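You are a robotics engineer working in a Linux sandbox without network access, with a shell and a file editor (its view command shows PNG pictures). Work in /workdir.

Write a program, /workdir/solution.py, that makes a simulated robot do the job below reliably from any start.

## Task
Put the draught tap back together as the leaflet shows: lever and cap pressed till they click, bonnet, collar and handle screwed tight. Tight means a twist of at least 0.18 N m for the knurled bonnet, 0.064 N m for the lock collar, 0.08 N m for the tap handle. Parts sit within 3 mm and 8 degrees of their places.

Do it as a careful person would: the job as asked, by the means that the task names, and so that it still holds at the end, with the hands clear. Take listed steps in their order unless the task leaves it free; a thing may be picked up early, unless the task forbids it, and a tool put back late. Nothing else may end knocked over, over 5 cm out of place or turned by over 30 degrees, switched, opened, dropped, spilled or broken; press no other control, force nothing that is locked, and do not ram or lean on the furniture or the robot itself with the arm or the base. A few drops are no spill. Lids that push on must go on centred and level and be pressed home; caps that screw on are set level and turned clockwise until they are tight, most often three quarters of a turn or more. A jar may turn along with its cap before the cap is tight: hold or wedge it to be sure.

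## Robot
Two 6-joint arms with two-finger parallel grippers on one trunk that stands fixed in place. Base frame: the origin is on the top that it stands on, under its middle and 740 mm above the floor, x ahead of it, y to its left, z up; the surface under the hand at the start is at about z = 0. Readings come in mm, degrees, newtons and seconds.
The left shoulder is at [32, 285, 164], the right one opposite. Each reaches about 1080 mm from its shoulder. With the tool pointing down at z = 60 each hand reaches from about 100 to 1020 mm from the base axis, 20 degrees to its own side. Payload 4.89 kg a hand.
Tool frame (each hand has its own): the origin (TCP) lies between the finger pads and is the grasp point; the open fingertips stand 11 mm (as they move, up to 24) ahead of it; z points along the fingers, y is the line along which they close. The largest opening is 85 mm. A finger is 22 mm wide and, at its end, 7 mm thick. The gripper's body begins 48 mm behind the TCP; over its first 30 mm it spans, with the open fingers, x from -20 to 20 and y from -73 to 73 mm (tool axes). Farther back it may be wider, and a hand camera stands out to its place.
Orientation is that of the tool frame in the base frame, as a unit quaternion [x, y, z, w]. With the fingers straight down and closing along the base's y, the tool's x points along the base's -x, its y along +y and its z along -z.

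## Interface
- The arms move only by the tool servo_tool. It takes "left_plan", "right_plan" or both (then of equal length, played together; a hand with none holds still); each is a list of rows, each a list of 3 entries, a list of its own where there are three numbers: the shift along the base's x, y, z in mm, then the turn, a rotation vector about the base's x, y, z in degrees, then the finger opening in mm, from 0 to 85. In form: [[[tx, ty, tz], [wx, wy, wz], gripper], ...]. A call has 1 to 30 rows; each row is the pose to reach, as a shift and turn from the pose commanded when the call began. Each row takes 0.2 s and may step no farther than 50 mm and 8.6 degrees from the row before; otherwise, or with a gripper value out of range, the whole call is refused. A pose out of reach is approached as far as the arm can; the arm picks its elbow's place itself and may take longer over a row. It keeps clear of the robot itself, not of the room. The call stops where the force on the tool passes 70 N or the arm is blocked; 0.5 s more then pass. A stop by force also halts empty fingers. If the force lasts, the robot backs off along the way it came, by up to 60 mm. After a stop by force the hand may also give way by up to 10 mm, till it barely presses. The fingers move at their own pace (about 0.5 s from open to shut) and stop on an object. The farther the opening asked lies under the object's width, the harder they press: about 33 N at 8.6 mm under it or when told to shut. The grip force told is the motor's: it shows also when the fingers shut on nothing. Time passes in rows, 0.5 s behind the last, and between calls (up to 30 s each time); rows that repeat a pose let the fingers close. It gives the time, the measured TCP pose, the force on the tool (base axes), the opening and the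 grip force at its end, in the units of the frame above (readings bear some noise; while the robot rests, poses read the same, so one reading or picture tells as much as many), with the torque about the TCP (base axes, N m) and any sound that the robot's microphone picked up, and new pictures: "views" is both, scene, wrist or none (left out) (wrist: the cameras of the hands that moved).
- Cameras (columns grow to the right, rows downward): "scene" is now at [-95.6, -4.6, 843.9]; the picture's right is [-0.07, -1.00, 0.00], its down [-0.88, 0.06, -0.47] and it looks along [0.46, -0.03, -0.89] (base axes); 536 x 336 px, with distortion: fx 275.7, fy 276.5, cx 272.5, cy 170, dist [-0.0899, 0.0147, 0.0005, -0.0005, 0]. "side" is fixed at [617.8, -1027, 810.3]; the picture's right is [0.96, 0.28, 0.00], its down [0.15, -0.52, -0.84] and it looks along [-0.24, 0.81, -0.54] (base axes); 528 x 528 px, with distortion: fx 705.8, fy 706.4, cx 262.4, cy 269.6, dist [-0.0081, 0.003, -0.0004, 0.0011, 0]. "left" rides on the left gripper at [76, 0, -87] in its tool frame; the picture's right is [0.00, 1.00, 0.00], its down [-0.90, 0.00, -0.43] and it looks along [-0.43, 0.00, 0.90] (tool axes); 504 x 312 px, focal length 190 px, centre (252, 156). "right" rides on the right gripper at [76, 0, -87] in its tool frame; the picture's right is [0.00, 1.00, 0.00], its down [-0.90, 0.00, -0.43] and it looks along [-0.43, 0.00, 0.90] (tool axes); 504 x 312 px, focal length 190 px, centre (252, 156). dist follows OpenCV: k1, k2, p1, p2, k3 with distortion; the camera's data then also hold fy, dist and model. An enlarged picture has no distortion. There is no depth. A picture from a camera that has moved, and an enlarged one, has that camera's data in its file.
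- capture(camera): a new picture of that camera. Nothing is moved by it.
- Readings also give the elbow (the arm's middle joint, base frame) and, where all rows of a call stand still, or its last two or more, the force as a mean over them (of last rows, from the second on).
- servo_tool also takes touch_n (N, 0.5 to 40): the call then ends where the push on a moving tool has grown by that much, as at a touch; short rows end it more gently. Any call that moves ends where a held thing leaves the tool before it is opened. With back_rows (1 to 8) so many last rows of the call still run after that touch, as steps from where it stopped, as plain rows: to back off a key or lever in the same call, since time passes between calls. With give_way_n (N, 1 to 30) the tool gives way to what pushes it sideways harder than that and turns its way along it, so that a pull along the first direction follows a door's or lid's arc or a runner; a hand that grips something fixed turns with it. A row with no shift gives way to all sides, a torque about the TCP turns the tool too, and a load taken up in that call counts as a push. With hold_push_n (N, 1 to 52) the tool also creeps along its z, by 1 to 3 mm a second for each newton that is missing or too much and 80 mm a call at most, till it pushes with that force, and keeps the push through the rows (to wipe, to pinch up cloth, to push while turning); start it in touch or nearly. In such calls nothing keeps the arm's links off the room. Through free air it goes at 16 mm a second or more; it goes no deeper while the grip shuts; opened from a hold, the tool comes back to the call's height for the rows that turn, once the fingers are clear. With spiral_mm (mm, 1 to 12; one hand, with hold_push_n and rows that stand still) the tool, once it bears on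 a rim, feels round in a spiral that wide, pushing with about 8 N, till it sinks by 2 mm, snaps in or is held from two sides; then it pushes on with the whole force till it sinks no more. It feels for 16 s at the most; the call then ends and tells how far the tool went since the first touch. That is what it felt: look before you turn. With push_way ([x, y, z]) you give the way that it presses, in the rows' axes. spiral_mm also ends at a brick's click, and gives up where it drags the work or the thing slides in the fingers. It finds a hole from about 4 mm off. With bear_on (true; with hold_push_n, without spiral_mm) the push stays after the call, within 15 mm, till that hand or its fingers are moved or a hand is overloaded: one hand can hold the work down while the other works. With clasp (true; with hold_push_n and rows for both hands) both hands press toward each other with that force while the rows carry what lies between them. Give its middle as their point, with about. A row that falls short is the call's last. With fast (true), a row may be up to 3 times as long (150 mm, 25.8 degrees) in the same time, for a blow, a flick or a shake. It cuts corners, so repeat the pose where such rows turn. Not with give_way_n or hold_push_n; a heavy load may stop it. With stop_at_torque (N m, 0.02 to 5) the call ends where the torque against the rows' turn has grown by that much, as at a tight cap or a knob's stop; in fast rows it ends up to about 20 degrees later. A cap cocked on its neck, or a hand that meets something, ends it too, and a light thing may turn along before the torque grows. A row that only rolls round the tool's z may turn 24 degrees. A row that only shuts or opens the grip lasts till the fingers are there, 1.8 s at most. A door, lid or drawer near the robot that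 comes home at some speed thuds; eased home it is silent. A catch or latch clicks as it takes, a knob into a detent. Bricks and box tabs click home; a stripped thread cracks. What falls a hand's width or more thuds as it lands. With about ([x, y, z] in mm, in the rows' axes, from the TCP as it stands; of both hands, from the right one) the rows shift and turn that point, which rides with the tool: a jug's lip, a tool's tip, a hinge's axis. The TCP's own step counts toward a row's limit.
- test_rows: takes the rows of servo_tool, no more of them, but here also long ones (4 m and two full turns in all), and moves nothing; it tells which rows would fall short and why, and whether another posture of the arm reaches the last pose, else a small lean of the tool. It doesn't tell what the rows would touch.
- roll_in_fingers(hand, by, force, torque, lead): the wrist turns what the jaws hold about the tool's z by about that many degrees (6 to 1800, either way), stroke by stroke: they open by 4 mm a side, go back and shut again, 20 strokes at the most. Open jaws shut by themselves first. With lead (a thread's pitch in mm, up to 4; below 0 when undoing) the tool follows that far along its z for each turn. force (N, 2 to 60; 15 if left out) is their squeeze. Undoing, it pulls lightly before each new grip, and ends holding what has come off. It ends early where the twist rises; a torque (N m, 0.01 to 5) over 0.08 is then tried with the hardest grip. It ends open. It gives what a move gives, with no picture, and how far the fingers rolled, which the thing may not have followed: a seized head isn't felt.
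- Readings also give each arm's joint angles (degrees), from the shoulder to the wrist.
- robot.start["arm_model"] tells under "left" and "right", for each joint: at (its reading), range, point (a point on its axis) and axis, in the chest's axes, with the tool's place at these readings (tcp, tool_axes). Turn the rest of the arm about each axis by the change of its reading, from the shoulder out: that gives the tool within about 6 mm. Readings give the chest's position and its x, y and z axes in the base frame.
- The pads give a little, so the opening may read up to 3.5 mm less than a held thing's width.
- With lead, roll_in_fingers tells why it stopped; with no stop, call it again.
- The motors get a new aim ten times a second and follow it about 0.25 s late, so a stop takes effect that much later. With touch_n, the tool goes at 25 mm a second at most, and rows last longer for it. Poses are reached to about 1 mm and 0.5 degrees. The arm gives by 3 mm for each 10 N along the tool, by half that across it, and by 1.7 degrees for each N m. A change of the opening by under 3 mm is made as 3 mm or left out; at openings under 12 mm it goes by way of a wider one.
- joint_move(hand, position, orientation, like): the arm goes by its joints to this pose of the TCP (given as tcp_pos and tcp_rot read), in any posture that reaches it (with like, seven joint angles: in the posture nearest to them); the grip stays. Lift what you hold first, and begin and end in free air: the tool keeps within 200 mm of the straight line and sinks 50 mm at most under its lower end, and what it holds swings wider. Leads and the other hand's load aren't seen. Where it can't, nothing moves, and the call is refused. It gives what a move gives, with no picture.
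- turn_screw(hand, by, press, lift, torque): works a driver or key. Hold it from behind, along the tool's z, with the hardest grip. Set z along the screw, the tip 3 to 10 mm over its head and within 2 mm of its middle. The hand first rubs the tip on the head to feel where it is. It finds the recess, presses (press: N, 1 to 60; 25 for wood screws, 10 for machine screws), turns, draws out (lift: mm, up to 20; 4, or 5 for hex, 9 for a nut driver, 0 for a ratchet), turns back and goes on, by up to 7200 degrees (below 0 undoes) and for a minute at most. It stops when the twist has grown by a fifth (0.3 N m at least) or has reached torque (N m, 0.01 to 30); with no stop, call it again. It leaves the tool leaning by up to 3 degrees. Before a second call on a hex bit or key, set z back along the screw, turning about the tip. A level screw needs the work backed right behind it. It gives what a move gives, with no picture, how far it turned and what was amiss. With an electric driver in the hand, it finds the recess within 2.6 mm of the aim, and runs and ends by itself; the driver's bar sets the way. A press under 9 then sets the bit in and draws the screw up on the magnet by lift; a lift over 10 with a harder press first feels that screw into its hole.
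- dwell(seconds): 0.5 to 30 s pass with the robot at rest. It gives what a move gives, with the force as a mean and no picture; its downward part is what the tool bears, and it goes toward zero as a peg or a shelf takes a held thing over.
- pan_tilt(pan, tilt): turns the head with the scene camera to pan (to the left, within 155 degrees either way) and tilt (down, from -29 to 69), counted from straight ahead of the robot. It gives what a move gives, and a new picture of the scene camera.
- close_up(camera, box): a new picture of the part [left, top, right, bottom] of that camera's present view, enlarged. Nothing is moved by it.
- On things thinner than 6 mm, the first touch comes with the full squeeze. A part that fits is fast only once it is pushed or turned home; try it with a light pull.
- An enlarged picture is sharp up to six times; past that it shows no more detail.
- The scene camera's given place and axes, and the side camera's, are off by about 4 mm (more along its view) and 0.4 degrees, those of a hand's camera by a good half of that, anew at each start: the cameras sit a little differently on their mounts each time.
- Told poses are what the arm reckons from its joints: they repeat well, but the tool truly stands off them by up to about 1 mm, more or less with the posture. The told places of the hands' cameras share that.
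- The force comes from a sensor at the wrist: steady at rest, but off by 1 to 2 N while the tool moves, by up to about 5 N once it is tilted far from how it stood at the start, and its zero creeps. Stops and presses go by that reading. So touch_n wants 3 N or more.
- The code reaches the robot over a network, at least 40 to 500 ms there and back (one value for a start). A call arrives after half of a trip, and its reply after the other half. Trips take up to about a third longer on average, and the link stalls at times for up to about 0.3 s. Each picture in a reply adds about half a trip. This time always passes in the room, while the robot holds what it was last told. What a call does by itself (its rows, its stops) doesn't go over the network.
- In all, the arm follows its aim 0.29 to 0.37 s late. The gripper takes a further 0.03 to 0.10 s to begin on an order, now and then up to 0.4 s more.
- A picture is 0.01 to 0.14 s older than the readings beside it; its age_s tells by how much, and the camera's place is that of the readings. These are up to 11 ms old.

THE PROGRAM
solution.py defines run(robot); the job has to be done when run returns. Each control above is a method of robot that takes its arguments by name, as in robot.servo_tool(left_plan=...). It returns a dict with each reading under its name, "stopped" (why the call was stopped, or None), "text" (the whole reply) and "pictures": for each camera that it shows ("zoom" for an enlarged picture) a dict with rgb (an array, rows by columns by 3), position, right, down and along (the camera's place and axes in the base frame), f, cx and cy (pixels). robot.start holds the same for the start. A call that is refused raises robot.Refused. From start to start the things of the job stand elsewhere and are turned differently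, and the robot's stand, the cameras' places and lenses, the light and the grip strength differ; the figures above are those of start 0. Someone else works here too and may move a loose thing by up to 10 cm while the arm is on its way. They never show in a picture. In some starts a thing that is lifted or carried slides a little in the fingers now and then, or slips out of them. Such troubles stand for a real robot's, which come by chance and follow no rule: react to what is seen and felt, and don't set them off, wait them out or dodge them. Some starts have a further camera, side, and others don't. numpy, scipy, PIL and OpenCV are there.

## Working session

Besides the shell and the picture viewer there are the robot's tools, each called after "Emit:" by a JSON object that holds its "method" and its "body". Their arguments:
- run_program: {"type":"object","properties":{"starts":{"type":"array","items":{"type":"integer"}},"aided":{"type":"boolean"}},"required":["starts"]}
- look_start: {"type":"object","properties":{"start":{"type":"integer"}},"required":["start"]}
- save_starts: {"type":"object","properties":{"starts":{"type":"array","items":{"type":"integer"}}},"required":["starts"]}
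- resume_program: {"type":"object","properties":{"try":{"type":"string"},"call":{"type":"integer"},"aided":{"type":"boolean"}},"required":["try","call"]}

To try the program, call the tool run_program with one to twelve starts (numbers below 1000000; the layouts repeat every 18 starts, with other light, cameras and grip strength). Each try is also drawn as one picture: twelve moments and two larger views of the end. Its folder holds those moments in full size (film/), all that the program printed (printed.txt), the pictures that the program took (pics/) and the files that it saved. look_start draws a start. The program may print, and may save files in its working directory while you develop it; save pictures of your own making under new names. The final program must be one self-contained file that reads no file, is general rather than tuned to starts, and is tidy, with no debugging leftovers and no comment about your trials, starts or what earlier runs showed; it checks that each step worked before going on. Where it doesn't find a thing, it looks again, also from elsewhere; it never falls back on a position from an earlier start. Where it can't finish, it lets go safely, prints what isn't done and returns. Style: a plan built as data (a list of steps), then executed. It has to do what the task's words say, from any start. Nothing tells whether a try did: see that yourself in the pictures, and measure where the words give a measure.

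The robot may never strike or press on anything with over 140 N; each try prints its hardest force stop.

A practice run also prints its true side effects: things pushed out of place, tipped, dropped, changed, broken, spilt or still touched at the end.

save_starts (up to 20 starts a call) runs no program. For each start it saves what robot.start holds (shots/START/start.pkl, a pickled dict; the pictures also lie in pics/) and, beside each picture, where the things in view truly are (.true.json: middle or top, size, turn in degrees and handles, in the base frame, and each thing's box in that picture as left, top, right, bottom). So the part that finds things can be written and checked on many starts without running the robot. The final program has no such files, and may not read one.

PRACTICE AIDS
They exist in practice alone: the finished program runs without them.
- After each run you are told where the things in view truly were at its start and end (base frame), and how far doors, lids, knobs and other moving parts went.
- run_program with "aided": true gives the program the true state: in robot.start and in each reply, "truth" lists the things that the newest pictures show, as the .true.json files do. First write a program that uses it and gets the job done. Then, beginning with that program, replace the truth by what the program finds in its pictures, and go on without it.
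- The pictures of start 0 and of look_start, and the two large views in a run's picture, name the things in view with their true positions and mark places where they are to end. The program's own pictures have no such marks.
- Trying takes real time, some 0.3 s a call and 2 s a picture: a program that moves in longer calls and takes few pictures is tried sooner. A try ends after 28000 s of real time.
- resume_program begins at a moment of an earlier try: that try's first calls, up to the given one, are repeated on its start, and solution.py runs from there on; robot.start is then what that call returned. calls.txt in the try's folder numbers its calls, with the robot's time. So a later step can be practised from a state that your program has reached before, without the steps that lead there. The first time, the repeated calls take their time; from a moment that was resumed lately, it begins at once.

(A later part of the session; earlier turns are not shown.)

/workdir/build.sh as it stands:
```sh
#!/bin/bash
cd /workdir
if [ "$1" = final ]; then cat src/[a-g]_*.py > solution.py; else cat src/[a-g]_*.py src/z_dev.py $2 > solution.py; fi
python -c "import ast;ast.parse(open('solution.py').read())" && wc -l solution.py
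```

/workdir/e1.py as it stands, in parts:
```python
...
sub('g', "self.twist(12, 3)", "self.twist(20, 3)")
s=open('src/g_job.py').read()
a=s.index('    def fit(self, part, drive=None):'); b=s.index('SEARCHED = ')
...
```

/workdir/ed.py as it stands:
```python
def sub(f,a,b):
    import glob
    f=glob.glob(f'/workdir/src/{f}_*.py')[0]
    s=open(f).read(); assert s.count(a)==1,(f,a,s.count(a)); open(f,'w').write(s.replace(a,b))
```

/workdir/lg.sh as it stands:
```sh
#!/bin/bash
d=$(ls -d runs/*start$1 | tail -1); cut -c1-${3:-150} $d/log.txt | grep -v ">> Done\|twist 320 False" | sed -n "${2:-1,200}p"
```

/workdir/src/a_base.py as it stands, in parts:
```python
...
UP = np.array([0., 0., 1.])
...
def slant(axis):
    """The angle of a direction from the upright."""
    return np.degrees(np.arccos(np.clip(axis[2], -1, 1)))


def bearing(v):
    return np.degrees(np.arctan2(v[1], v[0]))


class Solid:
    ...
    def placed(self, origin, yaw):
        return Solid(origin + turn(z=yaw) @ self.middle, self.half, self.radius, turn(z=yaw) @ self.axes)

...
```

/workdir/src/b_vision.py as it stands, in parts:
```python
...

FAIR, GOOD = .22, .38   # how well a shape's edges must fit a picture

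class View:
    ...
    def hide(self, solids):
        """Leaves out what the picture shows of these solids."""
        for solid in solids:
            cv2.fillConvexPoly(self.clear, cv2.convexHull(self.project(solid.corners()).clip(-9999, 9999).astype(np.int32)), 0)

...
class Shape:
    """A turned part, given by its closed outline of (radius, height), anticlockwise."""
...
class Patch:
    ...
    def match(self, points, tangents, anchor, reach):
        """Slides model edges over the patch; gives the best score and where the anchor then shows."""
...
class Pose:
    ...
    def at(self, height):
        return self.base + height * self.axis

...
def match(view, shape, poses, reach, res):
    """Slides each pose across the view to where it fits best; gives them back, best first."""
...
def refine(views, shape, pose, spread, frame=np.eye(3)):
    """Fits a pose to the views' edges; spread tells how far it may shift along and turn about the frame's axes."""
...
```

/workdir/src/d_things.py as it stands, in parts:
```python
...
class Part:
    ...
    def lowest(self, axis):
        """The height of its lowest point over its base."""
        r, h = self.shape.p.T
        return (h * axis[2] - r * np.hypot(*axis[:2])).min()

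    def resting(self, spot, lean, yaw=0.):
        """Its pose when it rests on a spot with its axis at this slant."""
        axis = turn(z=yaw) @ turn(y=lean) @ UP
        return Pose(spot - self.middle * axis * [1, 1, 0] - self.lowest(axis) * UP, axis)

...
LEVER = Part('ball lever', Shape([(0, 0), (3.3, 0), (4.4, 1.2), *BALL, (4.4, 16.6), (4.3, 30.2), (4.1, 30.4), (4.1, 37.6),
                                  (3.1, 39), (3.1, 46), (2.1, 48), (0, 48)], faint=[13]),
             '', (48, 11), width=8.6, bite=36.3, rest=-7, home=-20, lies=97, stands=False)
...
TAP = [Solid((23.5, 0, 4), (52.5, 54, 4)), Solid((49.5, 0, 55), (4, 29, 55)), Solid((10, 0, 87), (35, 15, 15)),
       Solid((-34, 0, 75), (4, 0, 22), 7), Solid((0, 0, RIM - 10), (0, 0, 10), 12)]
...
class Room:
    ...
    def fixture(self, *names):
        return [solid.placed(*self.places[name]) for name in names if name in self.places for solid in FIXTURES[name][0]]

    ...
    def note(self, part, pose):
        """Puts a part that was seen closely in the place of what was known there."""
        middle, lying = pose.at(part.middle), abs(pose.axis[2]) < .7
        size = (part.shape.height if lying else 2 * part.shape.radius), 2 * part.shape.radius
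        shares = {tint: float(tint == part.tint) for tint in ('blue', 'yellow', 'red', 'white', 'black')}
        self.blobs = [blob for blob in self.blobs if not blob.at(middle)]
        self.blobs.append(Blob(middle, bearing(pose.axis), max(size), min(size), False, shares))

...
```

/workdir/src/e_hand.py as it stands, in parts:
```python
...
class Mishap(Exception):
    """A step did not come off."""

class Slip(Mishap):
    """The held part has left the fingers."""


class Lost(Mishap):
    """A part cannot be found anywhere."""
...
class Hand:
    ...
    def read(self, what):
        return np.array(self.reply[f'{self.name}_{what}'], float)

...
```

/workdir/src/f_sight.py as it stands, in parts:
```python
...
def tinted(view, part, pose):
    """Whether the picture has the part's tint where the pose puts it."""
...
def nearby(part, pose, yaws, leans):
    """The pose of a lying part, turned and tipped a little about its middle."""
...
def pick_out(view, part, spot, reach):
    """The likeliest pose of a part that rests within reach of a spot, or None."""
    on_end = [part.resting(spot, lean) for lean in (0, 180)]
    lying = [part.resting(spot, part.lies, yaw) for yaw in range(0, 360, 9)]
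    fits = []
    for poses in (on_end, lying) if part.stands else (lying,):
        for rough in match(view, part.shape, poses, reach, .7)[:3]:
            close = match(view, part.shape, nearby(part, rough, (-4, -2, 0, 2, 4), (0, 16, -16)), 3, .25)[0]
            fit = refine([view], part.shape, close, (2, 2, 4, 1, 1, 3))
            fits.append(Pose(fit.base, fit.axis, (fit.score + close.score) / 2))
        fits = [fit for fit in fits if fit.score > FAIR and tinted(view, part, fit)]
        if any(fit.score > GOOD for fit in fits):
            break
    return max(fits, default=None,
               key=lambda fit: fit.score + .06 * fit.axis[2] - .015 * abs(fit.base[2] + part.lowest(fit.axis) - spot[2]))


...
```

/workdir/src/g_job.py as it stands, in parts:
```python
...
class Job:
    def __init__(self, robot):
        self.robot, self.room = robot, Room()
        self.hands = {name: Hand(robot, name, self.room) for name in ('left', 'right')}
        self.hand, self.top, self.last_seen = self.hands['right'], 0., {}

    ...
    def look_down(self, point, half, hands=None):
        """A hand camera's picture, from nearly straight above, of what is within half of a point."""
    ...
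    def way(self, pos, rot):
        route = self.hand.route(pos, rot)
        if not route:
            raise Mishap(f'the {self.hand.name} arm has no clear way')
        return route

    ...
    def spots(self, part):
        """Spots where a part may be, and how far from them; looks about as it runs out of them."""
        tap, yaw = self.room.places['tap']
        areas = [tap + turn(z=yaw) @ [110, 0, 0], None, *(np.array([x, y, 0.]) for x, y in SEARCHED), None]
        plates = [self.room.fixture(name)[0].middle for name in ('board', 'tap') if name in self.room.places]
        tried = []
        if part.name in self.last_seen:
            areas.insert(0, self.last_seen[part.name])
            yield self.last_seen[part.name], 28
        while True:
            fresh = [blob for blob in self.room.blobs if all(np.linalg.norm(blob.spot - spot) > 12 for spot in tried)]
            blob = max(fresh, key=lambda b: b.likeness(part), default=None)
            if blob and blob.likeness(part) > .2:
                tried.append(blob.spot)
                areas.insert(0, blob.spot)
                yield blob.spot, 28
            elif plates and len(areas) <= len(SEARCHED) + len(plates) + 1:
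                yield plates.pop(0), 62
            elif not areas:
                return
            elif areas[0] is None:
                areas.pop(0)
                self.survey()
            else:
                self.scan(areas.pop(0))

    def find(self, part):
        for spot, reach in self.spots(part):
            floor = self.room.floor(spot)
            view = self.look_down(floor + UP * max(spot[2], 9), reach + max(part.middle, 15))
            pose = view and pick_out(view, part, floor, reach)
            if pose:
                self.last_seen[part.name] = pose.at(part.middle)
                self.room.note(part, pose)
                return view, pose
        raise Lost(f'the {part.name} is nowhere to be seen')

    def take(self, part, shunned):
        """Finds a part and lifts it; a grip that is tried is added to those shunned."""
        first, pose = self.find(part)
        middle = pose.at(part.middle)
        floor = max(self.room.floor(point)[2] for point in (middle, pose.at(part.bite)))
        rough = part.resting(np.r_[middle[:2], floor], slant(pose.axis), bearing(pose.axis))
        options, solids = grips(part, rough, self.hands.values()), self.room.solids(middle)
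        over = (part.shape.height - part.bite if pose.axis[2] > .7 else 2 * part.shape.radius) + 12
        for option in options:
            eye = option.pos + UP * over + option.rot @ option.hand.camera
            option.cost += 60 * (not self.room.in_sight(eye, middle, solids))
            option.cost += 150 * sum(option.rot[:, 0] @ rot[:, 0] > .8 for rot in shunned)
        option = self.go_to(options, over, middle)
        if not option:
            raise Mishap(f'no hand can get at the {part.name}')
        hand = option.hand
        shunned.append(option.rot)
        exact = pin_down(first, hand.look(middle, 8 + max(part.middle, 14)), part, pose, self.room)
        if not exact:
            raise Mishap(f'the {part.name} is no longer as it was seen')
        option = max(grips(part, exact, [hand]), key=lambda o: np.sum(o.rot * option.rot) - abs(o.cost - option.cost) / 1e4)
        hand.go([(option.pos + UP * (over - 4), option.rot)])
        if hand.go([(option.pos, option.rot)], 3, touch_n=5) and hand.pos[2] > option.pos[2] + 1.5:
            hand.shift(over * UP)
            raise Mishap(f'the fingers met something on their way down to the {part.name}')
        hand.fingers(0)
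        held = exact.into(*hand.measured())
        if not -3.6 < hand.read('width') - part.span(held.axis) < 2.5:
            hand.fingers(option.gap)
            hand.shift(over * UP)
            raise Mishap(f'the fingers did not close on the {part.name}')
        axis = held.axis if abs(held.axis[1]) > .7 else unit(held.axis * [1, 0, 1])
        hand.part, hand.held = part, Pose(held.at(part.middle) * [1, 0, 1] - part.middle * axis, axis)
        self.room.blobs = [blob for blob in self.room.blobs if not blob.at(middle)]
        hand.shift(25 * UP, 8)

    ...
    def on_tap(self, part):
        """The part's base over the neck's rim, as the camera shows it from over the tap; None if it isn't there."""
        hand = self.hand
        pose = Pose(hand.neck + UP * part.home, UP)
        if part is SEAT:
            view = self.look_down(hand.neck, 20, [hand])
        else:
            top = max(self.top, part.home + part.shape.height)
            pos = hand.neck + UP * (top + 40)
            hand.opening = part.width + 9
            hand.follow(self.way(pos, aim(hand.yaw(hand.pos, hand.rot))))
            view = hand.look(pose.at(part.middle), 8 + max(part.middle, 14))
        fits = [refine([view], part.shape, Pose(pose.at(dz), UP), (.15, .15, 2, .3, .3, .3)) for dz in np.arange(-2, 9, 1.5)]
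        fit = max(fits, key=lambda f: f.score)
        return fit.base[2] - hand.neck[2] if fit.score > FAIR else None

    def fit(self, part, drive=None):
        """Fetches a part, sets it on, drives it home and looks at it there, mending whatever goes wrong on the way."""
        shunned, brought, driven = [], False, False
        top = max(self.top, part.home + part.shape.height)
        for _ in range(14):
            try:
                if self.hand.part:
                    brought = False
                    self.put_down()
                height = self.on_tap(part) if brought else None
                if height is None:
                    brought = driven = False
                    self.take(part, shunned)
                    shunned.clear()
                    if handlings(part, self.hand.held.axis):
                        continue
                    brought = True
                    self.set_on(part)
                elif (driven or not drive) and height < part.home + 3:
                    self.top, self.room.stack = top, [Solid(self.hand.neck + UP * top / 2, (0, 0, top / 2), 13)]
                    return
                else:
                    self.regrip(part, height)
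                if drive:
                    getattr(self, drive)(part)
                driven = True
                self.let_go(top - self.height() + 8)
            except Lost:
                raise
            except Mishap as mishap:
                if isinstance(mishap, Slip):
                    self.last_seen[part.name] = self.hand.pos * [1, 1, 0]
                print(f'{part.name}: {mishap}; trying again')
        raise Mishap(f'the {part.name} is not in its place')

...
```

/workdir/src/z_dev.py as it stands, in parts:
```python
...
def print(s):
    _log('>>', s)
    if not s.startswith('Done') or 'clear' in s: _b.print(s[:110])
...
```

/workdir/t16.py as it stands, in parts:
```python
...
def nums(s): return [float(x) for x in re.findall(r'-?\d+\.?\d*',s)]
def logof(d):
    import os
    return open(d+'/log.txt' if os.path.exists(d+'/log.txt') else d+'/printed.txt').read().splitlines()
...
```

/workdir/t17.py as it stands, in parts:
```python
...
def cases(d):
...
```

```bash
cd /workdir && python - <<'E'
from ed import sub
sub('d', "(4.4, 16.6), (4.3, 30.2), (4.1, 30.4), (4.1, 37.6),\n                                  (3.1, 39), (3.1, 46), (2.1, 48), (0, 48)], faint=[13]),", "(4.4, 16.6), (4.4, 30.2), (4.1, 37.6), (3.1, 39),\n                                  (3.1, 46.5), (2.3, 48), (0, 48)]),")
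E
cat > t20.py <<'E'
exec(open('t17.py').read().split("if __name__=='__main__':\n    ims=[]")[0])
FAIR=.05
C=[]
for d in sorted(glob.glob('runs/03[12]*')):
    L=logof(d); neck=np.array(nums([l for l in L if 'neck right' in l][0].split('right')[1])[:3]); n=0
    for f,v,part,spot,reach,res in cases(d):
        if part is not LEVER: continue
        n+=1
        if n>(1 if d.endswith('031_start39') else 7): break
        v.hide([s.placed(neck*[1,1,0],0) for s in TAP[1:]])
        true=(res!='None' and float(res[-4:])>.35) or (abs(spot[1]+132)<3 and n<5) or abs(spot[1]+66)<1
        C.append((v,spot,reach,true))
P0=LEVER.shape.p.copy(); print(P0.T,LEVER.shape.sharp)
def var(thin,faint):
    p=P0.copy(); p[:,0]=np.maximum(p[:,0]-thin,0); return Shape(p,faint)
for name,sh in (('orig',var(0,())),('thin.3',var(.3,())),('faint',var(0,[1,9,12,13,15])),('thin.3 faint',var(.3,[1,9,12,13,15])),('thin.15 faint',var(.15,[1,9,12,13,15]))):
    LEVER.shape=sh; s=[(t,getattr(pick_out(v,LEVER,spot,reach),'score',0)) for v,spot,reach,t in C]
    print(name,'\n  T',np.sort([x for t,x in s if t]),'\n  F',np.sort([x for t,x in s if not t]))
E
python t20.py
```

```text
[[ 0.    3.3   4.4   4.41  5.9   6.94  7.45  7.4   6.79  5.66  4.4   4.4   4.1   3.1   3.1   2.3   0.  ]
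 [ 0.    0.    1.2   5.53  6.97  8.75 10.75 12.82 14.79 16.52 16.6  30.2  37.6  39.   46.5  48.   48.  ]] [ True  True  True  True False False False False False  True  True False  True  True False  True  True]
orig 
  T [0.16 0.3  0.31 0.32 0.36 0.36 0.37 0.38 0.41 0.43 0.43 0.43 0.45 0.45 0.52] 
  F [0.   0.15 0.16 0.16 0.16 0.18 0.18 0.19 0.19 0.19 0.2  0.2  0.2  0.25]
thin.3 
  T [0.27 0.3  0.33 0.34 0.35 0.36 0.38 0.38 0.38 0.39 0.4  0.41 0.41 0.42 0.42] 
  F [0.   0.16 0.16 0.17 0.18 0.18 0.18 0.18 0.18 0.19 0.2  0.2  0.22 0.22]
faint 
  T [0.26 0.26 0.31 0.32 0.36 0.38 0.4  0.41 0.42 0.43 0.44 0.44 0.46 0.47 0.55] 
  F [0.   0.18 0.19 0.2  0.2  0.21 0.21 0.23 0.23 0.24 0.24 0.25 0.26 0.27]
thin.3 faint 
  T [0.27 0.34 0.35 0.36 0.36 0.37 0.38 0.38 0.39 0.39 0.39 0.42 0.43 0.43 0.47] 
  F [0.   0.19 0.2  0.2  0.21 0.22 0.22 0.23 0.23 0.25 0.25 0.25 0.28 0.28]
thin.15 faint 
  T [0.22 0.25 0.25 0.34 0.35 0.37 0.39 0.4  0.41 0.41 0.41 0.44 0.46 0.47 0.5 ] 
  F [0.   0.2  0.2  0.2  0.2  0.22 0.22 0.23 0.23 0.23 0.24 0.24 0.27 0.27]
```

```bash
cd /workdir && cat >> t20.py <<'E'
LEVER.shape=var(0,())
for v,spot,reach,t in C:
    if reach==62 and t:
        lying = [LEVER.resting(spot, 97, yaw) for yaw in range(0, 360, 9)]
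        for rough in match(v, LEVER.shape, lying, reach, .7)[:3]:
            cl=match(v, LEVER.shape, nearby(LEVER, rough, (-4, -2, 0, 2, 4), (0, 16, -16)), 3, .25)
            fit=refine([v], LEVER.shape, cl[0], (2, 2, 4, 1, 1, 3))
            print(rough.at(24),round(rough.score,2),[(round(slant(c.axis)),round(bearing(c.axis)),round(c.score,2)) for c in cl[:3]],fit.at(24),round(fit.score,2),tinted(v,LEVER,fit))
E
sed -i 's/^for name,sh in (.*/for name,sh in ():/' t20.py; python t20.py
```

```text
[[ 0.    3.3   4.4   4.41  5.9   6.94  7.45  7.4   6.79  5.66  4.4   4.4   4.1   3.1   3.1   2.3   0.  ]
 [ 0.    0.    1.2   5.53  6.97  8.75 10.75 12.82 14.79 16.52 16.6  30.2  37.6  39.   46.5  48.   48.  ]] [ True  True  True  True False False False False False  True  True False  True  True False  True  True]
[ 362.24 -131.89   16.38] 0.38 [(97, -117, 0.39), (97, -115, 0.37), (97, -119, 0.34)] [ 361.77 -132.67    8.66] 0.24 True
[ 358.68 -114.43   16.38] 0.27 [(97, 162, 0.22), (97, 164, 0.22), (97, 166, 0.21)] [ 358.68 -114.39   16.32] 0.09 True
[ 324.04 -189.23   16.38] 0.27 [(97, 153, 0.28), (97, 151, 0.28), (97, 149, 0.28)] [ 323.67 -189.49   16.07] 0.15 False
[ 362.31 -131.86   16.48] 0.38 [(97, -117, 0.39), (97, -115, 0.38), (97, -119, 0.34)] [ 362.3  -132.99    7.16] 0.22 True
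[ 323.4  -190.64   16.48] 0.26 [(97, 155, 0.27), (97, 153, 0.27), (97, 157, 0.26)] [ 323.41 -190.85   15.97] 0.14 False
[ 358.75 -114.4    16.48] 0.26 [(97, 162, 0.23), (97, 160, 0.23), (97, 164, 0.22)] [ 359.2  -114.26   17.18] 0.1 True
```

```bash
cd /workdir && cat > e4.py <<'E'
from ed import sub
sub('b', "FAIR, GOOD = .22, .38   #", "FAIR, LIKELY, GOOD = .22, .25, .42   #")
sub('f', "if fit.score > FAIR and tinted(view, part, fit)]", "if fit.score > LIKELY and tinted(view, part, fit)]")
sub('f', '''    return max(fits, default=None,
               key=lambda fit: fit.score + .06 * fit.axis[2] - .015 * abs(fit.base[2] + part.lowest(fit.axis) - spot[2]))
''', '''
    def merit(fit):
        return fit.score + part.stands * (.06 * fit.axis[2] - .015 * abs(fit.base[2] + part.lowest(fit.axis) - spot[2]))

    return max(fits, default=None, key=merit)
''')
s=open('src/g_job.py').read()
a=s.index('    def find(self, part):'); b=s.index("        middle = pose.at(part.middle)\n        floor = max(")
s=s[:a]+'''    def fetch(self, part):
        """Finds a part and lifts it; where that fails it looks again, and after a few times elsewhere."""
        for spot, reach in self.spots(part):
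            shunned = []
            for _ in range(4):
                floor = self.room.floor(spot)
                view = self.look_down(floor + UP * max(spot[2], 9), reach + max(part.middle, 15))
                if not view:
                    break
                view.hide(self.room.fixture('tap')[1:] + self.room.stack)
                pose = pick_out(view, part, floor, reach)
                if not pose:
                    break
                spot, reach = pose.at(part.middle), 28
                self.room.note(part, pose)
                try:
                    return self.take(part, view, pose, shunned)
                except Miss as miss:
                    print(f'{part.name}: {miss}; looking again')
        raise Lost(f'the {part.name} cannot be found within reach')

    def take(self, part, first, pose, shunned):
        """Lifts a part that was seen in a first view; the grip that is tried is added to those shunned."""
'''+s[b:]
for t in ("no hand can get at the", "the {part.name} is no longer as", "the fingers met something", "the fingers did not close"):
    assert s.count("Mishap(f'"+t)==1; s=s.replace("Mishap(f'"+t,"Miss(f'"+t)
s=s.replace('''                    self.take(part, shunned)
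                    shunned.clear()
''','''                    self.fetch(part)
''').replace("shunned, brought, driven = [], False, False","brought = driven = False")
open('src/g_job.py','w').write(s)
sub('e', '''class Slip(Mishap):''', '''class Miss(Mishap):
    """A part could not be taken as it was seen."""


class Slip(Mishap):''')
sub('g', '''        if part.name in self.last_seen:
            areas.insert(0, self.last_seen[part.name])
            yield self.last_seen[part.name], 28
''', '''        if self.left_at is not None:
            areas.insert(0, self.left_at)
            yield self.left_at, 28
''')
sub('g', "self.hand, self.top, self.last_seen = self.hands['right'], 0., {}", "self.hand, self.top, self.left_at = self.hands['right'], 0., None")
sub('g', "self.last_seen[part.name] = pose.at(part.middle)\n        self.room.note", "self.left_at = pose.at(part.middle)\n        self.room.note")
sub('g', "self.last_seen[part.name] = self.hand.pos * [1, 1, 0]", "self.left_at = self.hand.pos * [1, 1, 0]")
sub('g', "        top = max(self.top, part.home + part.shape.height)\n        for _ in range(14):", "        top, self.left_at = max(self.top, part.home + part.shape.height), None\n        for _ in range(14):")
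E
python e4.py; grep -n "last_seen" src/*; ./build.sh dev; ./lg.sh 40 | grep -n "bonnet\|scan" ; ./lg.sh 39 | grep -n "lever\|took\|put down\|push 25\|twist"
```

```text
1381 solution.py
37:[143 t215] pick_out bonnet [134.28 135.86  -0.5 ] 28 mid [130.3  135.21   8.71] slant 0.7 yaw 105 score 0.41
39:[146 t217] >> bonnet: the bonnet is no longer as it was seen; trying again
40:[149 t219] pick_out bonnet [130.3  135.21  -0.5 ] 28 None
41:[152 t222] pick_out bonnet [130.3  135.21  -0.5 ] 28 None
42:[155 t225] scan [130.3  135.21   8.71] 4
43:[158 t228] pick_out bonnet [221.86 150.86  -0.5 ] 28 mid [221.31 149.6    7.17] slant 2.9 yaw -87 score 0.47
6:[67 t115] took left yaw 60 lean -15 [ 6.64  0.   26.96] F [0.5 0.3 0.4] Tz 0.00 w 17.2 gf 35.4
7:[72 t125] put down [380.  279.5  57.8]
10:[82 t139] took left yaw 135 lean 0 [-0.21  0.   28.22] F [1.3 0.5 0.4] Tz -0.02 w 17.2 gf 35.2
17:[95 t156] pick_out ball lever [268.42 142.3   -0.3 ] 28 mid [263.47 142.47   5.08] slant 97.4 yaw -179 score 0.49
19:[102 t168] took left yaw 91 lean -166 [ -4.29 -23.81  14.21] F [ 1.4  0.9 -1.5] Tz -0.08 w 47.6 gf 35.8
20:[107 t180] put down [375.6 280.4  52.7]
21:[111 t186] pick_out ball lever [380.62 280.5   -0.3 ] 28 mid [372.36 281.86   4.78] slant 97.0 yaw 80 score 0.49
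23:[118 t200] took left yaw 79 lean -45 [16.8   0.   47.39] F [ 1.8  3.2 -1.6] Tz -0.20 w 8.3 gf 36.2
30:[124 t213]   push 25 False h -20.53 heard: snap F [-0.2  1.1 22.9] Tz 0.17 w 8.3 gf 35.9
34:[142 t242] took right yaw -60 lean 0 [-0.24 -0.   28.3 ] F [ 0.4  0.1 -0.4] Tz -0.01 w 17.2 gf 35.6
43:[166 t283] took left yaw 45 lean 0 [-0.48 -0.   25.09] F [ 0.1  0.1 -0.5] Tz -0.02 w 29.9 gf 35.7
49:[197 t363]   twist 26 True h -9.0 F [1.  1.  0.3] Tz -0.17 w 29.6 gf 35.3 
50:[202 t370]   twist 2 True h -9.1 F [0.7 1.3 0.7] Tz -0.13 w 29.2 gf 35.7 
51:[203 t372]   twist 20 False h -9.2 F [ 0.2 -0.1  0.3] Tz 0.20 w 29.6 gf 35.7 
55:[218 t392] took left yaw 120 lean 0 [-0.06  0.   25.94] F [0.6 0.4 0.5] Tz -0.02 w 20.1 gf 36.1
61:[245 t459]   twist 166 True h 10.7 F [-0.8  1.1  1.1] Tz -0.11 w 19.6 gf 35.8 
62:[249 t465]   twist 2 True h 10.9 F [-0.1  0.2  0.3] Tz -0.13 w 20.1 gf 36.2 
63:[250 t468]   twist 20 False h 10.9 F [ 0.1 -0.4  0.1] Tz 0.22 w 19.2 gf 36.1 
67:[267 t496] took right yaw -105 lean -0 [ 0.32  0.   78.61] F [ 0.7  0.  -0.9] Tz -0.02 w 22.8 gf 35.8
73:[300 t582]   twist 102 True h 20.2 F [ 0.9  0.5 -0.2] Tz -0.11 w 22.8 gf 35.5 
74:[304 t589]   twist 10 True h 19.7 F [0.3 0.3 0.3] Tz -0.13 w 22.4 gf 36.1 
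75:[305 t591]   twist 20 False h 19.5 F [0.8 0.  0.3] Tz 0.23 w 22.8 gf 36.1 
79:[320 t614] took right yaw 165 lean -0 [-0.16  0.   27.2 ] F [ 0.6 -0.2 -0.7] Tz -0.01 w 24.0 gf 36.0
86:[326 t626]   push 25 False h 107.52 heard: snap F [-1.3 -3.  15.3] Tz -0.02 w 24.0 gf 36.0
```

```bash
cd /workdir && python - <<'E'
from ed import sub
sub('g', '''            areas.insert(0, self.left_at)
''', '''            tried.append(self.left_at)
            areas.insert(0, self.left_at)
''')
E
./build.sh dev
```

```text
1382 solution.py
```

Emit:
{"method": "run_program", "body": {"starts": [37,41,42,43,44,46,47,48,49,50,51,52], "aided": true}}

```text
start 37: the program ran to its end; ended at 721 s after 389 calls; force stops 0; side effects: none; picture: runs/033_start37/film.png
truly, at the start (base frame, mm): ball seat middle [196.0, 117.0, 5.0], turned 62.0 degrees; bearing cup middle [184.0, -139.0, 5.0], turned 170.0 degrees; ball lever middle [361.0, -133.0, 16.0], turned 177.0 degrees; knurled bonnet middle [163.0, 219.0, 9.0], turned -81.0 degrees; lock collar middle [292.0, 168.0, 5.0], turned -37.0 degrees; tap handle middle [324.0, -164.0, 58.0], turned -115.0 degrees; handle cap middle [388.0, 78.0, 10.0], turned 176.0 degrees; tap leaflet middle [542.0, 116.0, 133.0], turned -90.0 degrees; drying board middle [339.0, -132.0, 14.0], turned -115.0 degrees
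truly, at the end (base frame, mm): ball seat middle [275.0, 70.0, 104.0], turned 64.0 degrees; bearing cup middle [275.0, 70.0, 119.0], turned 162.0 degrees; ball lever middle [275.0, 70.0, 122.0], turned -158.0 degrees; knurled bonnet middle [275.0, 70.0, 118.0], turned 103.0 degrees; lock collar middle [275.0, 70.0, 134.0], turned 98.0 degrees; tap handle middle [275.0, 70.0, 187.0], turned -66.0 degrees; handle cap middle [275.0, 70.0, 236.0], turned -163.0 degrees; tap leaflet middle [542.0, 116.0, 133.0], turned -90.0 degrees
ball lever: the ball lever did not click; trying again
Done: move the hands clear.

start 41: the program ran to its end; ended at 606 s after 340 calls; force stops 0; side effects: none; picture: runs/033_start41/film.png
truly, at the start (base frame, mm): ball seat middle [342.0, -112.0, 5.0], turned 93.0 degrees; bearing cup middle [297.0, -204.0, 5.0], turned -170.0 degrees; ball lever middle [245.0, -306.0, 6.0], turned -94.0 degrees; knurled bonnet middle [422.0, 303.0, 9.0], turned 134.0 degrees; lock collar middle [339.0, 351.0, 5.0], turned 175.0 degrees; tap handle middle [438.0, -173.0, 58.0], turned -86.0 degrees; handle cap middle [181.0, -59.0, 10.0], turned -97.0 degrees; tap leaflet middle [593.0, -17.0, 133.0], turned -89.0 degrees; drying board middle [436.0, -138.0, 14.0], turned -86.0 degrees
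truly, at the end (base frame, mm): ball seat middle [325.0, 20.0, 104.0], turned 93.0 degrees; bearing cup middle [325.0, 21.0, 119.0], turned -170.0 degrees; ball lever middle [325.0, 20.0, 122.0], turned 164.0 degrees; knurled bonnet middle [325.0, 20.0, 118.0], turned -60.0 degrees; lock collar middle [325.0, 20.0, 134.0], turned 155.0 degrees; tap handle middle [325.0, 20.0, 187.0], turned -31.0 degrees; handle cap middle [325.0, 20.0, 236.0], turned -114.0 degrees
ball lever: no hand can get at the ball lever; looking again
Done: move the hands clear.

start 42: the program ran to its end; ended at 700 s after 390 calls; force stops 0; side effects: none; picture: runs/033_start42/film.png
truly, at the start (base frame, mm): ball seat middle [475.0, 141.0, 5.0], turned -137.0 degrees; bearing cup middle [432.0, 96.0, 5.0], turned 75.0 degrees; ball lever middle [222.0, 24.0, 6.0], turned -26.0 degrees; knurled bonnet middle [270.0, 174.0, 9.0], turned -126.0 degrees; lock collar middle [170.0, -47.0, 5.0], turned -147.0 degrees; tap handle middle [365.0, -119.0, 58.0], turned -101.0 degrees; handle cap middle [324.0, 188.0, 10.0], turned 174.0 degrees; tap leaflet middle [630.0, -22.0, 133.0], turned -83.0 degrees; drying board middle [371.0, -85.0, 14.0], turned -101.0 degrees
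truly, at the end (base frame, mm): ball seat middle [325.0, 70.0, 103.0], turned -139.0 degrees; bearing cup middle [325.0, 70.0, 119.0], turned 46.0 degrees; ball lever middle [325.0, 70.0, 122.0], turned 108.0 degrees; knurled bonnet middle [325.0, 70.0, 118.0], turned 97.0 degrees; lock collar middle [325.0, 70.0, 134.0], turned -135.0 degrees; tap handle middle [325.0, 70.0, 186.0], turned -57.0 degrees; handle cap middle [325.0, 70.0, 236.0], turned 168.0 degrees
bonnet: the fingers did not close on the bonnet; looking again
bonnet: the bonnet is no longer as it was seen; looking again
bonnet: the fingers did not close on the bonnet; looking again
bonnet: the fingers did not close on the bonnet; looking again
Done: move the hands clear.

start 43: the program crashed; ended at 131 s after 83 calls; force stops 0; side effects: none; picture: runs/033_start43/film.png
truly, at the start (base frame, mm): ball seat middle [390.0, 223.0, 5.0], turned 80.0 degrees; bearing cup middle [435.0, -30.0, 5.0], turned 120.0 degrees; ball lever middle [175.0, -119.0, 6.0], turned -102.0 degrees; knurled bonnet middle [188.0, 50.0, 9.0], turned 158.0 degrees; lock collar middle [482.0, -15.0, 5.0], turned 84.0 degrees; tap handle middle [416.0, -209.0, 58.0], turned -87.0 degrees; handle cap middle [304.0, -186.0, 10.0], turned 33.0 degrees; tap leaflet middle [637.0, 20.0, 133.0], turned -98.0 degrees; drying board middle [415.0, -174.0, 14.0], turned -87.0 degrees
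truly, at the end (base frame, mm): ball seat middle [325.0, 20.0, 104.0], turned 64.0 degrees; bearing cup middle [435.0, -30.0, 5.0], turned 120.0 degrees; ball lever middle [175.0, -119.0, 6.0], turned -102.0 degrees; knurled bonnet middle [188.0, 50.0, 9.0], turned 158.0 degrees; lock collar middle [482.0, -15.0, 5.0], turned 84.0 degrees; tap handle middle [416.0, -209.0, 58.0], turned -87.0 degrees; handle cap middle [304.0, -186.0, 10.0], turned 33.0 degrees; drying board middle [415.0, -174.0, 14.0], turned -87.0 degrees; tap leaflet middle [637.0, 20.0, 133.0], turned -98.0 degrees
Traceback (most recent call last):
  File "solution.py", line 1382, in run
    t = _time.time(); _run(_Spy(robot)); _log('real %.0f s, cpu %.0f s' % (_time.time() - t, _time.process_time()))
                      ~~~~^^^^^^^^^^^^^
  File "solution.py", line 1298, in run
    getattr(job, action)(*arguments)
    ~~~~~~~~~~~~~~~~~~~~^^^^^^^^^^^^
  File "solution.py", line 1253, in fit
    self.regrip(part, height)
    ~~~~~~~~~~~^^^^^^^^^^^^^^
  File "solution.py", line 1188, in regrip
    self.twist(yaw - hand.heading(pos, aim(0)) - 160, 23)
    ~~~~~~~~~~^^^^^^^^^^^^^^^^^^^^^^^^^^^^^^^^^^^^^^^^^^^
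  File "solution.py", line 1343, in g
    r = f(self, *a, **k); after(self, r, *a, **k); return r
                          ~~~~~^^^^^^^^^^^^^^^^^^
  File "solution.py", line 1362, in <lambda>
    _method(Job, 'twist', lambda s, r, a, st, **k: a > 0 and _log('  twist %.0f' % r[0], r[1], 'h %.1f' % s.height(), _st(s.hand), '' if 'torque' in (s.hand.reply['stopped'] or 'torque') else s.hand.reply['stopped']))
                                                                                                          ~~~~~~~~^^
  File "solution.py", line 1123, in height
    return self.hand.held.out_of(*self.hand.measured()).base[2] - self.hand.neck[2]
           ^^^^^^^^^^^^^^^^^^^^^
AttributeError: 'NoneType' object has no attribute 'out_of'

start 44: the program ran to its end; ended at 567 s after 332 calls; force stops 0; side effects: none; picture: runs/033_start44/film.png
truly, at the start (base frame, mm): ball seat middle [470.0, -96.0, 5.0], turned 111.0 degrees; bearing cup middle [480.0, -21.0, 5.0], turned 117.0 degrees; ball lever middle [197.0, -58.0, 6.0], turned -90.0 degrees; knurled bonnet middle [332.0, -120.0, 9.0], turned 11.0 degrees; lock collar middle [235.0, 28.0, 5.0], turned 13.0 degrees; tap handle middle [392.0, -276.0, 58.0], turned -123.0 degrees; handle cap middle [312.0, -256.0, 10.0], turned -100.0 degrees; tap leaflet middle [613.0, 58.0, 133.0], turned -90.0 degrees; drying board middle [411.0, -247.0, 14.0], turned -123.0 degrees
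truly, at the end (base frame, mm): ball seat middle [325.0, -30.0, 103.0], turned 117.0 degrees; bearing cup middle [325.0, -30.0, 119.0], turned 112.0 degrees; ball lever middle [325.0, -30.0, 122.0], turned 130.0 degrees; knurled bonnet middle [325.0, -30.0, 118.0], turned -92.0 degrees; lock collar middle [325.0, -30.0, 134.0], turned 26.0 degrees; tap handle middle [325.0, -30.0, 187.0], turned 2.0 degrees; handle cap middle [325.0, -30.0, 236.0], turned -106.0 degrees; drying board middle [411.0, -247.0, 14.0], turned -123.0 degrees
ball seat: the ball seat is no longer as it was seen; looking again
ball lever: the ball lever did not click; trying again
Done: move the hands clear.

start 46: the program ran to its end; ended at 354 s after 202 calls; force stops 0; side effects: none; picture: runs/033_start46/film.png
truly, at the start (base frame, mm): ball seat middle [185.0, 97.0, 5.0], turned 29.0 degrees; bearing cup middle [236.0, 2.0, 5.0], turned 174.0 degrees; ball lever middle [357.0, 8.0, 6.0], turned -51.0 degrees; knurled bonnet middle [76.0, 230.0, 9.0], turned 130.0 degrees; lock collar middle [216.0, 315.0, 5.0], turned 55.0 degrees; tap handle middle [357.0, -122.0, 58.0], turned -85.0 degrees; handle cap middle [255.0, -214.0, 10.0], turned -61.0 degrees; tap leaflet middle [541.0, 234.0, 133.0], turned -106.0 degrees; drying board middle [354.0, -87.0, 14.0], turned -85.0 degrees
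truly, at the end (base frame, mm): ball seat middle [275.0, 120.0, 104.0], turned 11.0 degrees; bearing cup middle [236.0, 2.0, 5.0], turned 174.0 degrees; ball lever middle [358.0, 7.0, 6.0], turned -54.0 degrees; knurled bonnet middle [76.0, 230.0, 9.0], turned 130.0 degrees; lock collar middle [216.0, 315.0, 5.0], turned 55.0 degrees; tap handle middle [357.0, -122.0, 58.0], turned -85.0 degrees; handle cap middle [255.0, -214.0, 10.0], turned -61.0 degrees; tap leaflet middle [541.0, 234.0, 133.0], turned -106.0 degrees
ball lever: the fingers did not close on the ball lever; looking again
ball lever: the fingers did not close on the ball lever; looking again
ball lever: the fingers did not close on the ball lever; looking again
ball lever: the fingers did not close on the ball lever; looking again
Stopped: the ball lever cannot be found within reach. Not done: press in the ball lever; put on the bearing cu

start 47: the program ran to its end; ended at 472 s after 326 calls; force stops 0; side effects: none; picture: runs/033_start47/film.png
truly, at the start (base frame, mm): ball seat middle [223.0, 290.0, 5.0], turned 17.0 degrees; bearing cup middle [311.0, -306.0, 5.0], turned 108.0 degrees; ball lever middle [366.0, 22.0, 6.0], turned 29.0 degrees; knurled bonnet middle [411.0, 155.0, 9.0], turned 113.0 degrees; lock collar middle [411.0, 100.0, 5.0], turned 171.0 degrees; tap handle middle [307.0, -167.0, 58.0], turned -96.0 degrees; handle cap middle [407.0, -45.0, 10.0], turned 101.0 degrees; tap leaflet middle [581.0, 112.0, 133.0], turned -85.0 degrees; drying board middle [310.0, -132.0, 14.0], turned -96.0 degrees
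truly, at the end (base frame, mm): ball seat middle [275.0, 70.0, 104.0], turned 24.0 degrees; bearing cup middle [311.0, -306.0, 5.0], turned 108.0 degrees; ball lever middle [366.0, 22.0, 6.0], turned 29.0 degrees; knurled bonnet middle [411.0, 155.0, 9.0], turned 113.0 degrees; lock collar middle [411.0, 100.0, 5.0], turned 171.0 degrees; tap handle middle [307.0, -167.0, 58.0], turned -96.0 degrees; handle cap middle [407.0, -45.0, 10.0], turned 101.0 degrees; tap leaflet middle [581.0, 112.0, 133.0], turned -85.0 degrees
ball seat: the fingers did not close on the ball seat; looking again
ball seat: the fingers did not close on the ball seat; looking again
ball seat: the fingers did not close on the ball seat; looking again
ball seat: the fingers did not close on the ball seat; looking again
ball seat: the fingers did not close on the ball seat; looking again
ball seat: the fingers did not close on the ball seat; looking again
ball seat: the fingers did not close on the ball seat; looking again
ball seat: the fingers did not close on the ball seat; looking again
ball lever: no hand can get at the ball lever; looking again
ball lever: no hand can get at the ball lever; looking again
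ball lever: no hand can get at the ball lever; looking again
ball lever: no hand can get at the ball lever; looking again
Stopped: the ball lever cannot be found within reach. Not done: press in the ball lever; put on the bearing cu

start 48: the program crashed; ended at 115 s after 82 calls; force stops 0; side effects: none; picture: runs/033_start48/film.png
truly, at the start (base frame, mm): ball seat middle [385.0, 137.0, 5.0], turned -149.0 degrees; bearing cup middle [440.0, -68.0, 5.0], turned -13.0 degrees; ball lever middle [253.0, -169.0, 6.0], turned -94.0 degrees; knurled bonnet middle [322.0, -53.0, 9.0], turned 100.0 degrees; lock collar middle [178.0, 0.0, 5.0], turned 144.0 degrees; tap handle middle [386.0, -229.0, 58.0], turned -91.0 degrees; handle cap middle [214.0, -109.0, 10.0], turned 21.0 degrees; tap leaflet middle [595.0, 12.0, 133.0], turned -86.0 degrees; drying board middle [386.0, -194.0, 14.0], turned -91.0 degrees
truly, at the end (base frame, mm): ball seat middle [325.0, 20.0, 104.0], turned -164.0 degrees; bearing cup middle [440.0, -68.0, 5.0], turned -13.0 degrees; ball lever middle [253.0, -169.0, 6.0], turned -94.0 degrees; knurled bonnet middle [322.0, -53.0, 9.0], turned 100.0 degrees; lock collar middle [178.0, 0.0, 5.0], turned 144.0 degrees; tap handle middle [386.0, -229.0, 58.0], turned -91.0 degrees; handle cap middle [214.0, -109.0, 10.0], turned 21.0 degrees; drying board middle [386.0, -194.0, 14.0], turned -91.0 degrees; tap leaflet middle [595.0, 12.0, 133.0], turned -86.0 degrees
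Traceback (most recent call last):
  File "solution.py", line 1382, in run
    t = _time.time(); _run(_Spy(robot)); _log('real %.0f s, cpu %.0f s' % (_time.time() - t, _time.process_time()))
                      ~~~~^^^^^^^^^^^^^
  File "solution.py", line 1298, in run
    getattr(job, action)(*arguments)
    ~~~~~~~~~~~~~~~~~~~~^^^^^^^^^^^^
  File "solution.py", line 1253, in fit
    self.regrip(part, height)
    ~~~~~~~~~~~^^^^^^^^^^^^^^
  File "solution.py", line 1188, in regrip
    self.twist(yaw - hand.heading(pos, aim(0)) - 160, 23)
    ~~~~~~~~~~^^^^^^^^^^^^^^^^^^^^^^^^^^^^^^^^^^^^^^^^^^^
  File "solution.py", line 1343, in g
    r = f(self, *a, **k); after(self, r, *a, **k); return r
                          ~~~~~^^^^^^^^^^^^^^^^^^
  File "solution.py", line 1362, in <lambda>
    _method(Job, 'twist', lambda s, r, a, st, **k: a > 0 and _log('  twist %.0f' % r[0], r[1], 'h %.1f' % s.height(), _st(s.hand), '' if 'torque' in (s.hand.reply['stopped'] or 'torque') else s.hand.reply['stopped']))
                                                                                                          ~~~~~~~~^^
  File "solution.py", line 1123, in height
    return self.hand.held.out_of(*self.hand.measured()).base[2] - self.hand.neck[2]
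           ^^^^^^^^^^^^^^^^^^^^^
AttributeError: 'NoneType' object has no attribute 'out_of'

start 49: the program ran to its end; ended at 631 s after 355 calls; force stops 0; side effects: none; picture: runs/033_start49/film.png
truly, at the start (base frame, mm): ball seat middle [274.0, 151.0, 5.0], turned -59.0 degrees; bearing cup middle [256.0, -269.0, 5.0], turned -82.0 degrees; ball lever middle [151.0, -98.0, 6.0], turned -92.0 degrees; knurled bonnet middle [404.0, -3.0, 9.0], turned -70.0 degrees; lock collar middle [397.0, 198.0, 5.0], turned -31.0 degrees; tap handle middle [376.0, -262.0, 58.0], turned -77.0 degrees; handle cap middle [322.0, 84.0, 10.0], turned 0.0 degrees; tap leaflet middle [566.0, 79.0, 133.0], turned -98.0 degrees; drying board middle [368.0, -228.0, 14.0], turned -77.0 degrees
truly, at the end (base frame, mm): ball seat middle [275.0, -30.0, 103.0], turned -63.0 degrees; bearing cup middle [275.0, -30.0, 119.0], turned -114.0 degrees; ball lever middle [275.0, -30.0, 122.0], turned 119.0 degrees; knurled bonnet middle [275.0, -30.0, 118.0], turned 68.0 degrees; lock collar middle [275.0, -30.0, 134.0], turned -46.0 degrees; tap handle middle [275.0, -30.0, 186.0], turned -21.0 degrees; handle cap middle [275.0, -30.0, 236.0], turned -4.0 degrees; drying board middle [368.0, -228.0, 14.0], turned -77.0 degrees
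Done: move the hands clear.

start 50: the program ran to its end; ended at 239 s after 146 calls; force stops 0; side effects: none; picture: runs/033_start50/film.png
truly, at the start (base frame, mm): ball seat middle [439.0, 30.0, 5.0], turned 138.0 degrees; bearing cup middle [354.0, -133.0, 5.0], turned 27.0 degrees; ball lever middle [344.0, -251.0, 16.0], turned -58.0 degrees; knurled bonnet middle [237.0, 2.0, 9.0], turned -139.0 degrees; lock collar middle [445.0, 91.0, 5.0], turned -139.0 degrees; tap handle middle [317.0, -282.0, 58.0], turned -100.0 degrees; handle cap middle [309.0, -133.0, 10.0], turned -163.0 degrees; tap leaflet middle [585.0, -9.0, 133.0], turned -92.0 degrees; drying board middle [323.0, -247.0, 14.0], turned -100.0 degrees
truly, at the end (base frame, mm): ball seat middle [325.0, -30.0, 104.0], turned 134.0 degrees; bearing cup middle [354.0, -133.0, 5.0], turned 27.0 degrees; ball lever middle [344.0, -251.0, 16.0], turned -58.0 degrees; knurled bonnet middle [237.0, 2.0, 9.0], turned -139.0 degrees; lock collar middle [445.0, 91.0, 5.0], turned -139.0 degrees; tap handle middle [317.0, -282.0, 58.0], turned -100.0 degrees; handle cap middle [309.0, -133.0, 10.0], turned -163.0 degrees; drying board middle [323.0, -247.0, 14.0], turned -100.0 degrees
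Stopped: the ball lever cannot be found within reach. Not done: press in the ball lever; put on the bearing cu

start 51: the program ran to its end; ended at 578 s after 322 calls; force stops 0; side effects: none; picture: runs/033_start51/film.png
truly, at the start (base frame, mm): ball seat middle [370.0, 54.0, 5.0], turned -28.0 degrees; bearing cup middle [243.0, 68.0, 5.0], turned -21.0 degrees; ball lever middle [222.0, 132.0, 6.0], turned -152.0 degrees; knurled bonnet middle [47.0, 97.0, 9.0], turned -170.0 degrees; lock collar middle [372.0, 168.0, 5.0], turned 64.0 degrees; tap handle middle [291.0, -250.0, 58.0], turned -82.0 degrees; handle cap middle [140.0, -44.0, 10.0], turned -99.0 degrees; tap leaflet middle [537.0, 62.0, 133.0], turned -93.0 degrees; drying board middle [286.0, -215.0, 14.0], turned -82.0 degrees
truly, at the end (base frame, mm): ball seat middle [225.0, -30.0, 103.0], turned -27.0 degrees; bearing cup middle [225.0, -30.0, 119.0], turned -38.0 degrees; ball lever middle [225.0, -30.0, 122.0], turned 41.0 degrees; knurled bonnet middle [225.0, -30.0, 118.0], turned -113.0 degrees; lock collar middle [225.0, -30.0, 134.0], turned 38.0 degrees; tap handle middle [225.0, -30.0, 186.0], turned -17.0 degrees; handle cap middle [225.0, -30.0, 236.0], turned -96.0 degrees
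Done: move the hands clear.

start 52: the program ran to its end; ended at 731 s after 378 calls; force stops 0; side effects: none; picture: runs/033_start52/film.png
truly, at the start (base frame, mm): ball seat middle [272.0, 210.0, 5.0], turned 16.0 degrees; bearing cup middle [423.0, -155.0, 5.0], turned -108.0 degrees; ball lever middle [183.0, -1.0, 6.0], turned 39.0 degrees; knurled bonnet middle [164.0, 195.0, 9.0], turned 62.0 degrees; lock collar middle [214.0, 414.0, 5.0], turned 174.0 degrees; tap handle middle [242.0, -152.0, 58.0], turned -92.0 degrees; handle cap middle [347.0, 22.0, 10.0], turned 23.0 degrees; tap leaflet middle [535.0, 127.0, 133.0], turned -85.0 degrees; matcha canister middle [239.0, 913.0, 50.0], turned -86.0 degrees
truly, at the end (base frame, mm): ball seat middle [225.0, 70.0, 103.0], turned 3.0 degrees; bearing cup middle [225.0, 70.0, 119.0], turned -109.0 degrees; ball lever middle [225.0, 70.0, 122.0], turned 121.0 degrees; knurled bonnet middle [225.0, 70.0, 118.0], turned -155.0 degrees; lock collar middle [225.0, 70.0, 134.0], turned -180.0 degrees; tap handle middle [225.0, 70.0, 187.0], turned -38.0 degrees; handle cap middle [225.0, 70.0, 236.0], turned 20.0 degrees; tap leaflet middle [535.0, 127.0, 133.0], turned -85.0 degrees
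bearing cup: the bearing cup is no longer as it was seen; looking again
Done: move the hands clear.
```

```bash
cd /workdir; for s in 43 48; do ./lg.sh $s '4,$' 140 | tail -7; echo; done; echo 37; ./lg.sh 37 | grep -B7 -A12 "did not click"; echo 44; ./lg.sh 44 | grep -B8 -A3 "did not click"
```

```text
[72 t112] in_fingers shift [ 0.    0.   -0.97] lean 0.0 score 0.48
[72 t112]    true-est [-0.32 -0.2   0.93] tilt 0
[73 t114]   push 4 False h -1.37  F [ 0.1 -0.5  0.4] Tz 0.01 w 17.2 gf 42.4
[74 t116]   push 3.5 True h -2.47  F [ 0.3 -0.6  0.9] Tz 0.01 w 17.2 gf 41.3
[75 t122]    ! servo_tool stopped in row 3 (left hand): it sank and bears again, or is held from two sides; the commanded pose is now the me
[75 t122] set on -2.67 (rest -4.0) off [-0.19  0.54] F [ 0.5 -0.1  1.1] Tz 0.00 w 17.2 gf 41.4
[80 t127] on_tap 7.37 true (array([325.,  20., 104.]), 0, 64.0) score 0.40 off [ 0.01 -0.04] slant 0.4

[69 t100] took left yaw 120 lean -0 [ 0.23 -0.   28.14] F [ 0.1  0.5 -0.5] Tz -0.02 w 17.2 gf 33.0
[72 t103] in_fingers shift [-0.01 -0.   -0.98] lean 0.0 score 0.49
[72 t103]    true-est [-0.1  -0.4   0.44] tilt 0
[73 t106]   push 4 False h -1.16  F [-0.1  0.   0.7] Tz 0.01 w 17.2 gf 32.3
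[74 t107]   push 3.5 True h -2.86  F [0.4 0.3 1.2] Tz 0.00 w 17.2 gf 33.0
[74 t107] set on -2.86 (rest -4.0) off [-0.24 -0.11] F [0.4 0.3 1.2] Tz 0.00 w 17.2 gf 33.0
[79 t112] on_tap 7.21 true (array([325.,  20., 104.]), 0, -164.0) score 0.47 off [-0.28 -0.14] slant 0.1

37
[117 t192] in_fingers shift [ 1.63 -0.    1.61] lean 0.0 score 0.38
[117 t192]    true-est [-1.29 -0.5  -0.07] tilt 1
[118 t195]   push 4 False h -4.16  F [ 0.3  0.6 -1.8] Tz -0.05 w 8.3 gf 23.1
[119 t198]   push 3.5 True h -8.75  F [ 0.4  0.5 -0.8] Tz -0.06 w 8.3 gf 23.9
[119 t198] set on -8.75 (rest -7.0) off [0.39 0.12] F [ 0.4  0.5 -0.8] Tz -0.06 w 8.3 gf 23.9
[120 t200]   push 25 False h -22.50  F [-1.3  0.4 11.7] Tz -0.02 w 8.3 gf 24.1
[122 t203]   push 25 False h -25.23  F [-1.4 -0.2 11.3] Tz -0.01 w 8.3 gf 23.9
[123 t204] >> ball lever: the ball lever did not click; trying again
[129 t217] put down [153.4  17.2  55.5]
[132 t221] pick_out ball lever [140.13  40.1    0.3 ] 28 mid [144.18  33.74   6.51] slant 96.9 yaw -59 score 0.39
[135 t226] pin_down mid [144.97  32.06   5.68] slant 97.0 yaw -59 score 0.39
[139 t234] took right yaw -59 lean -45 [17.32 -0.   47.49] F [ 1.4 -1.9  1.1] Tz 0.02 w 8.3 gf 23.1
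[143 t242] in_fingers shift [1.34 0.   1.33] lean 0.0 score 0.46
[143 t242]    true-est [ 1.1  -0.81 -0.26] tilt 1
[144 t245]   push 4 False h -4.40  F [ 0.5 -1.  -2.1] Tz 0.08 w 8.3 gf 24.3
[145 t248]   push 3.5 True h -8.10  F [ 1.4 -0.8 -1.6] Tz 0.08 w 8.3 gf 23.5
[145 t248] set on -8.10 (rest -7.0) off [0.39 0.53] F [ 1.4 -0.8 -1.6] Tz 0.08 w 8.3 gf 23.5
[146 t250]    ! servo_tool heard: snap
[146 t250]   push 25 False h -23.72 heard: snap F [ 1.4 -1.8  5. ] Tz 0.08 w 8.3 gf 23.7
[152 t257] on_tap -0.64 true (array([275.,  70., 123.]), 1, -143.0) score 0.42 off [0.07 0.52] slant 0.4
44
[100 t147] took right yaw 203 lean -45 [17.14  0.   47.9 ] F [1.1 1.2 0.6] Tz -0.17 w 8.4 gf 21.6
[103 t152] in_fingers shift [1.72 0.   1.72] lean 0.0 score 0.40
[103 t152]    true-est [-0.36  0.47 -1.34] tilt 1
[104 t155]   push 4 False h -4.50  F [-1.9 -1.5 -0.6] Tz -0.10 w 8.4 gf 21.8
[105 t157]   push 3.5 True h -8.00  F [-1.5 -1.8 -0.1] Tz -0.14 w 8.4 gf 22.0
[105 t157] set on -8.00 (rest -7.0) off [0.09 0.43] F [-1.5 -1.8 -0.1] Tz -0.14 w 8.4 gf 22.0
[106 t159]   push 25 False h -23.56  F [-1.4 -1.5 12.1] Tz -0.16 w 8.4 gf 22.3
[108 t162]   push 25 False h -26.81  F [-2.   0.2 12.1] Tz -0.14 w 8.4 gf 21.8
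[109 t163] >> ball lever: the ball lever did not click; trying again
[116 t180] put down [203.1 -94.   55.2]
[119 t185] pick_out ball lever [179.81 -80.4   -0.3 ] 28 mid [189.07 -85.99   4.07] slant 96.9 yaw -30 score 0.32
[122 t190] pin_down mid [190.42 -86.22   5.08] slant 97.0 yaw -30 score 0.37
```

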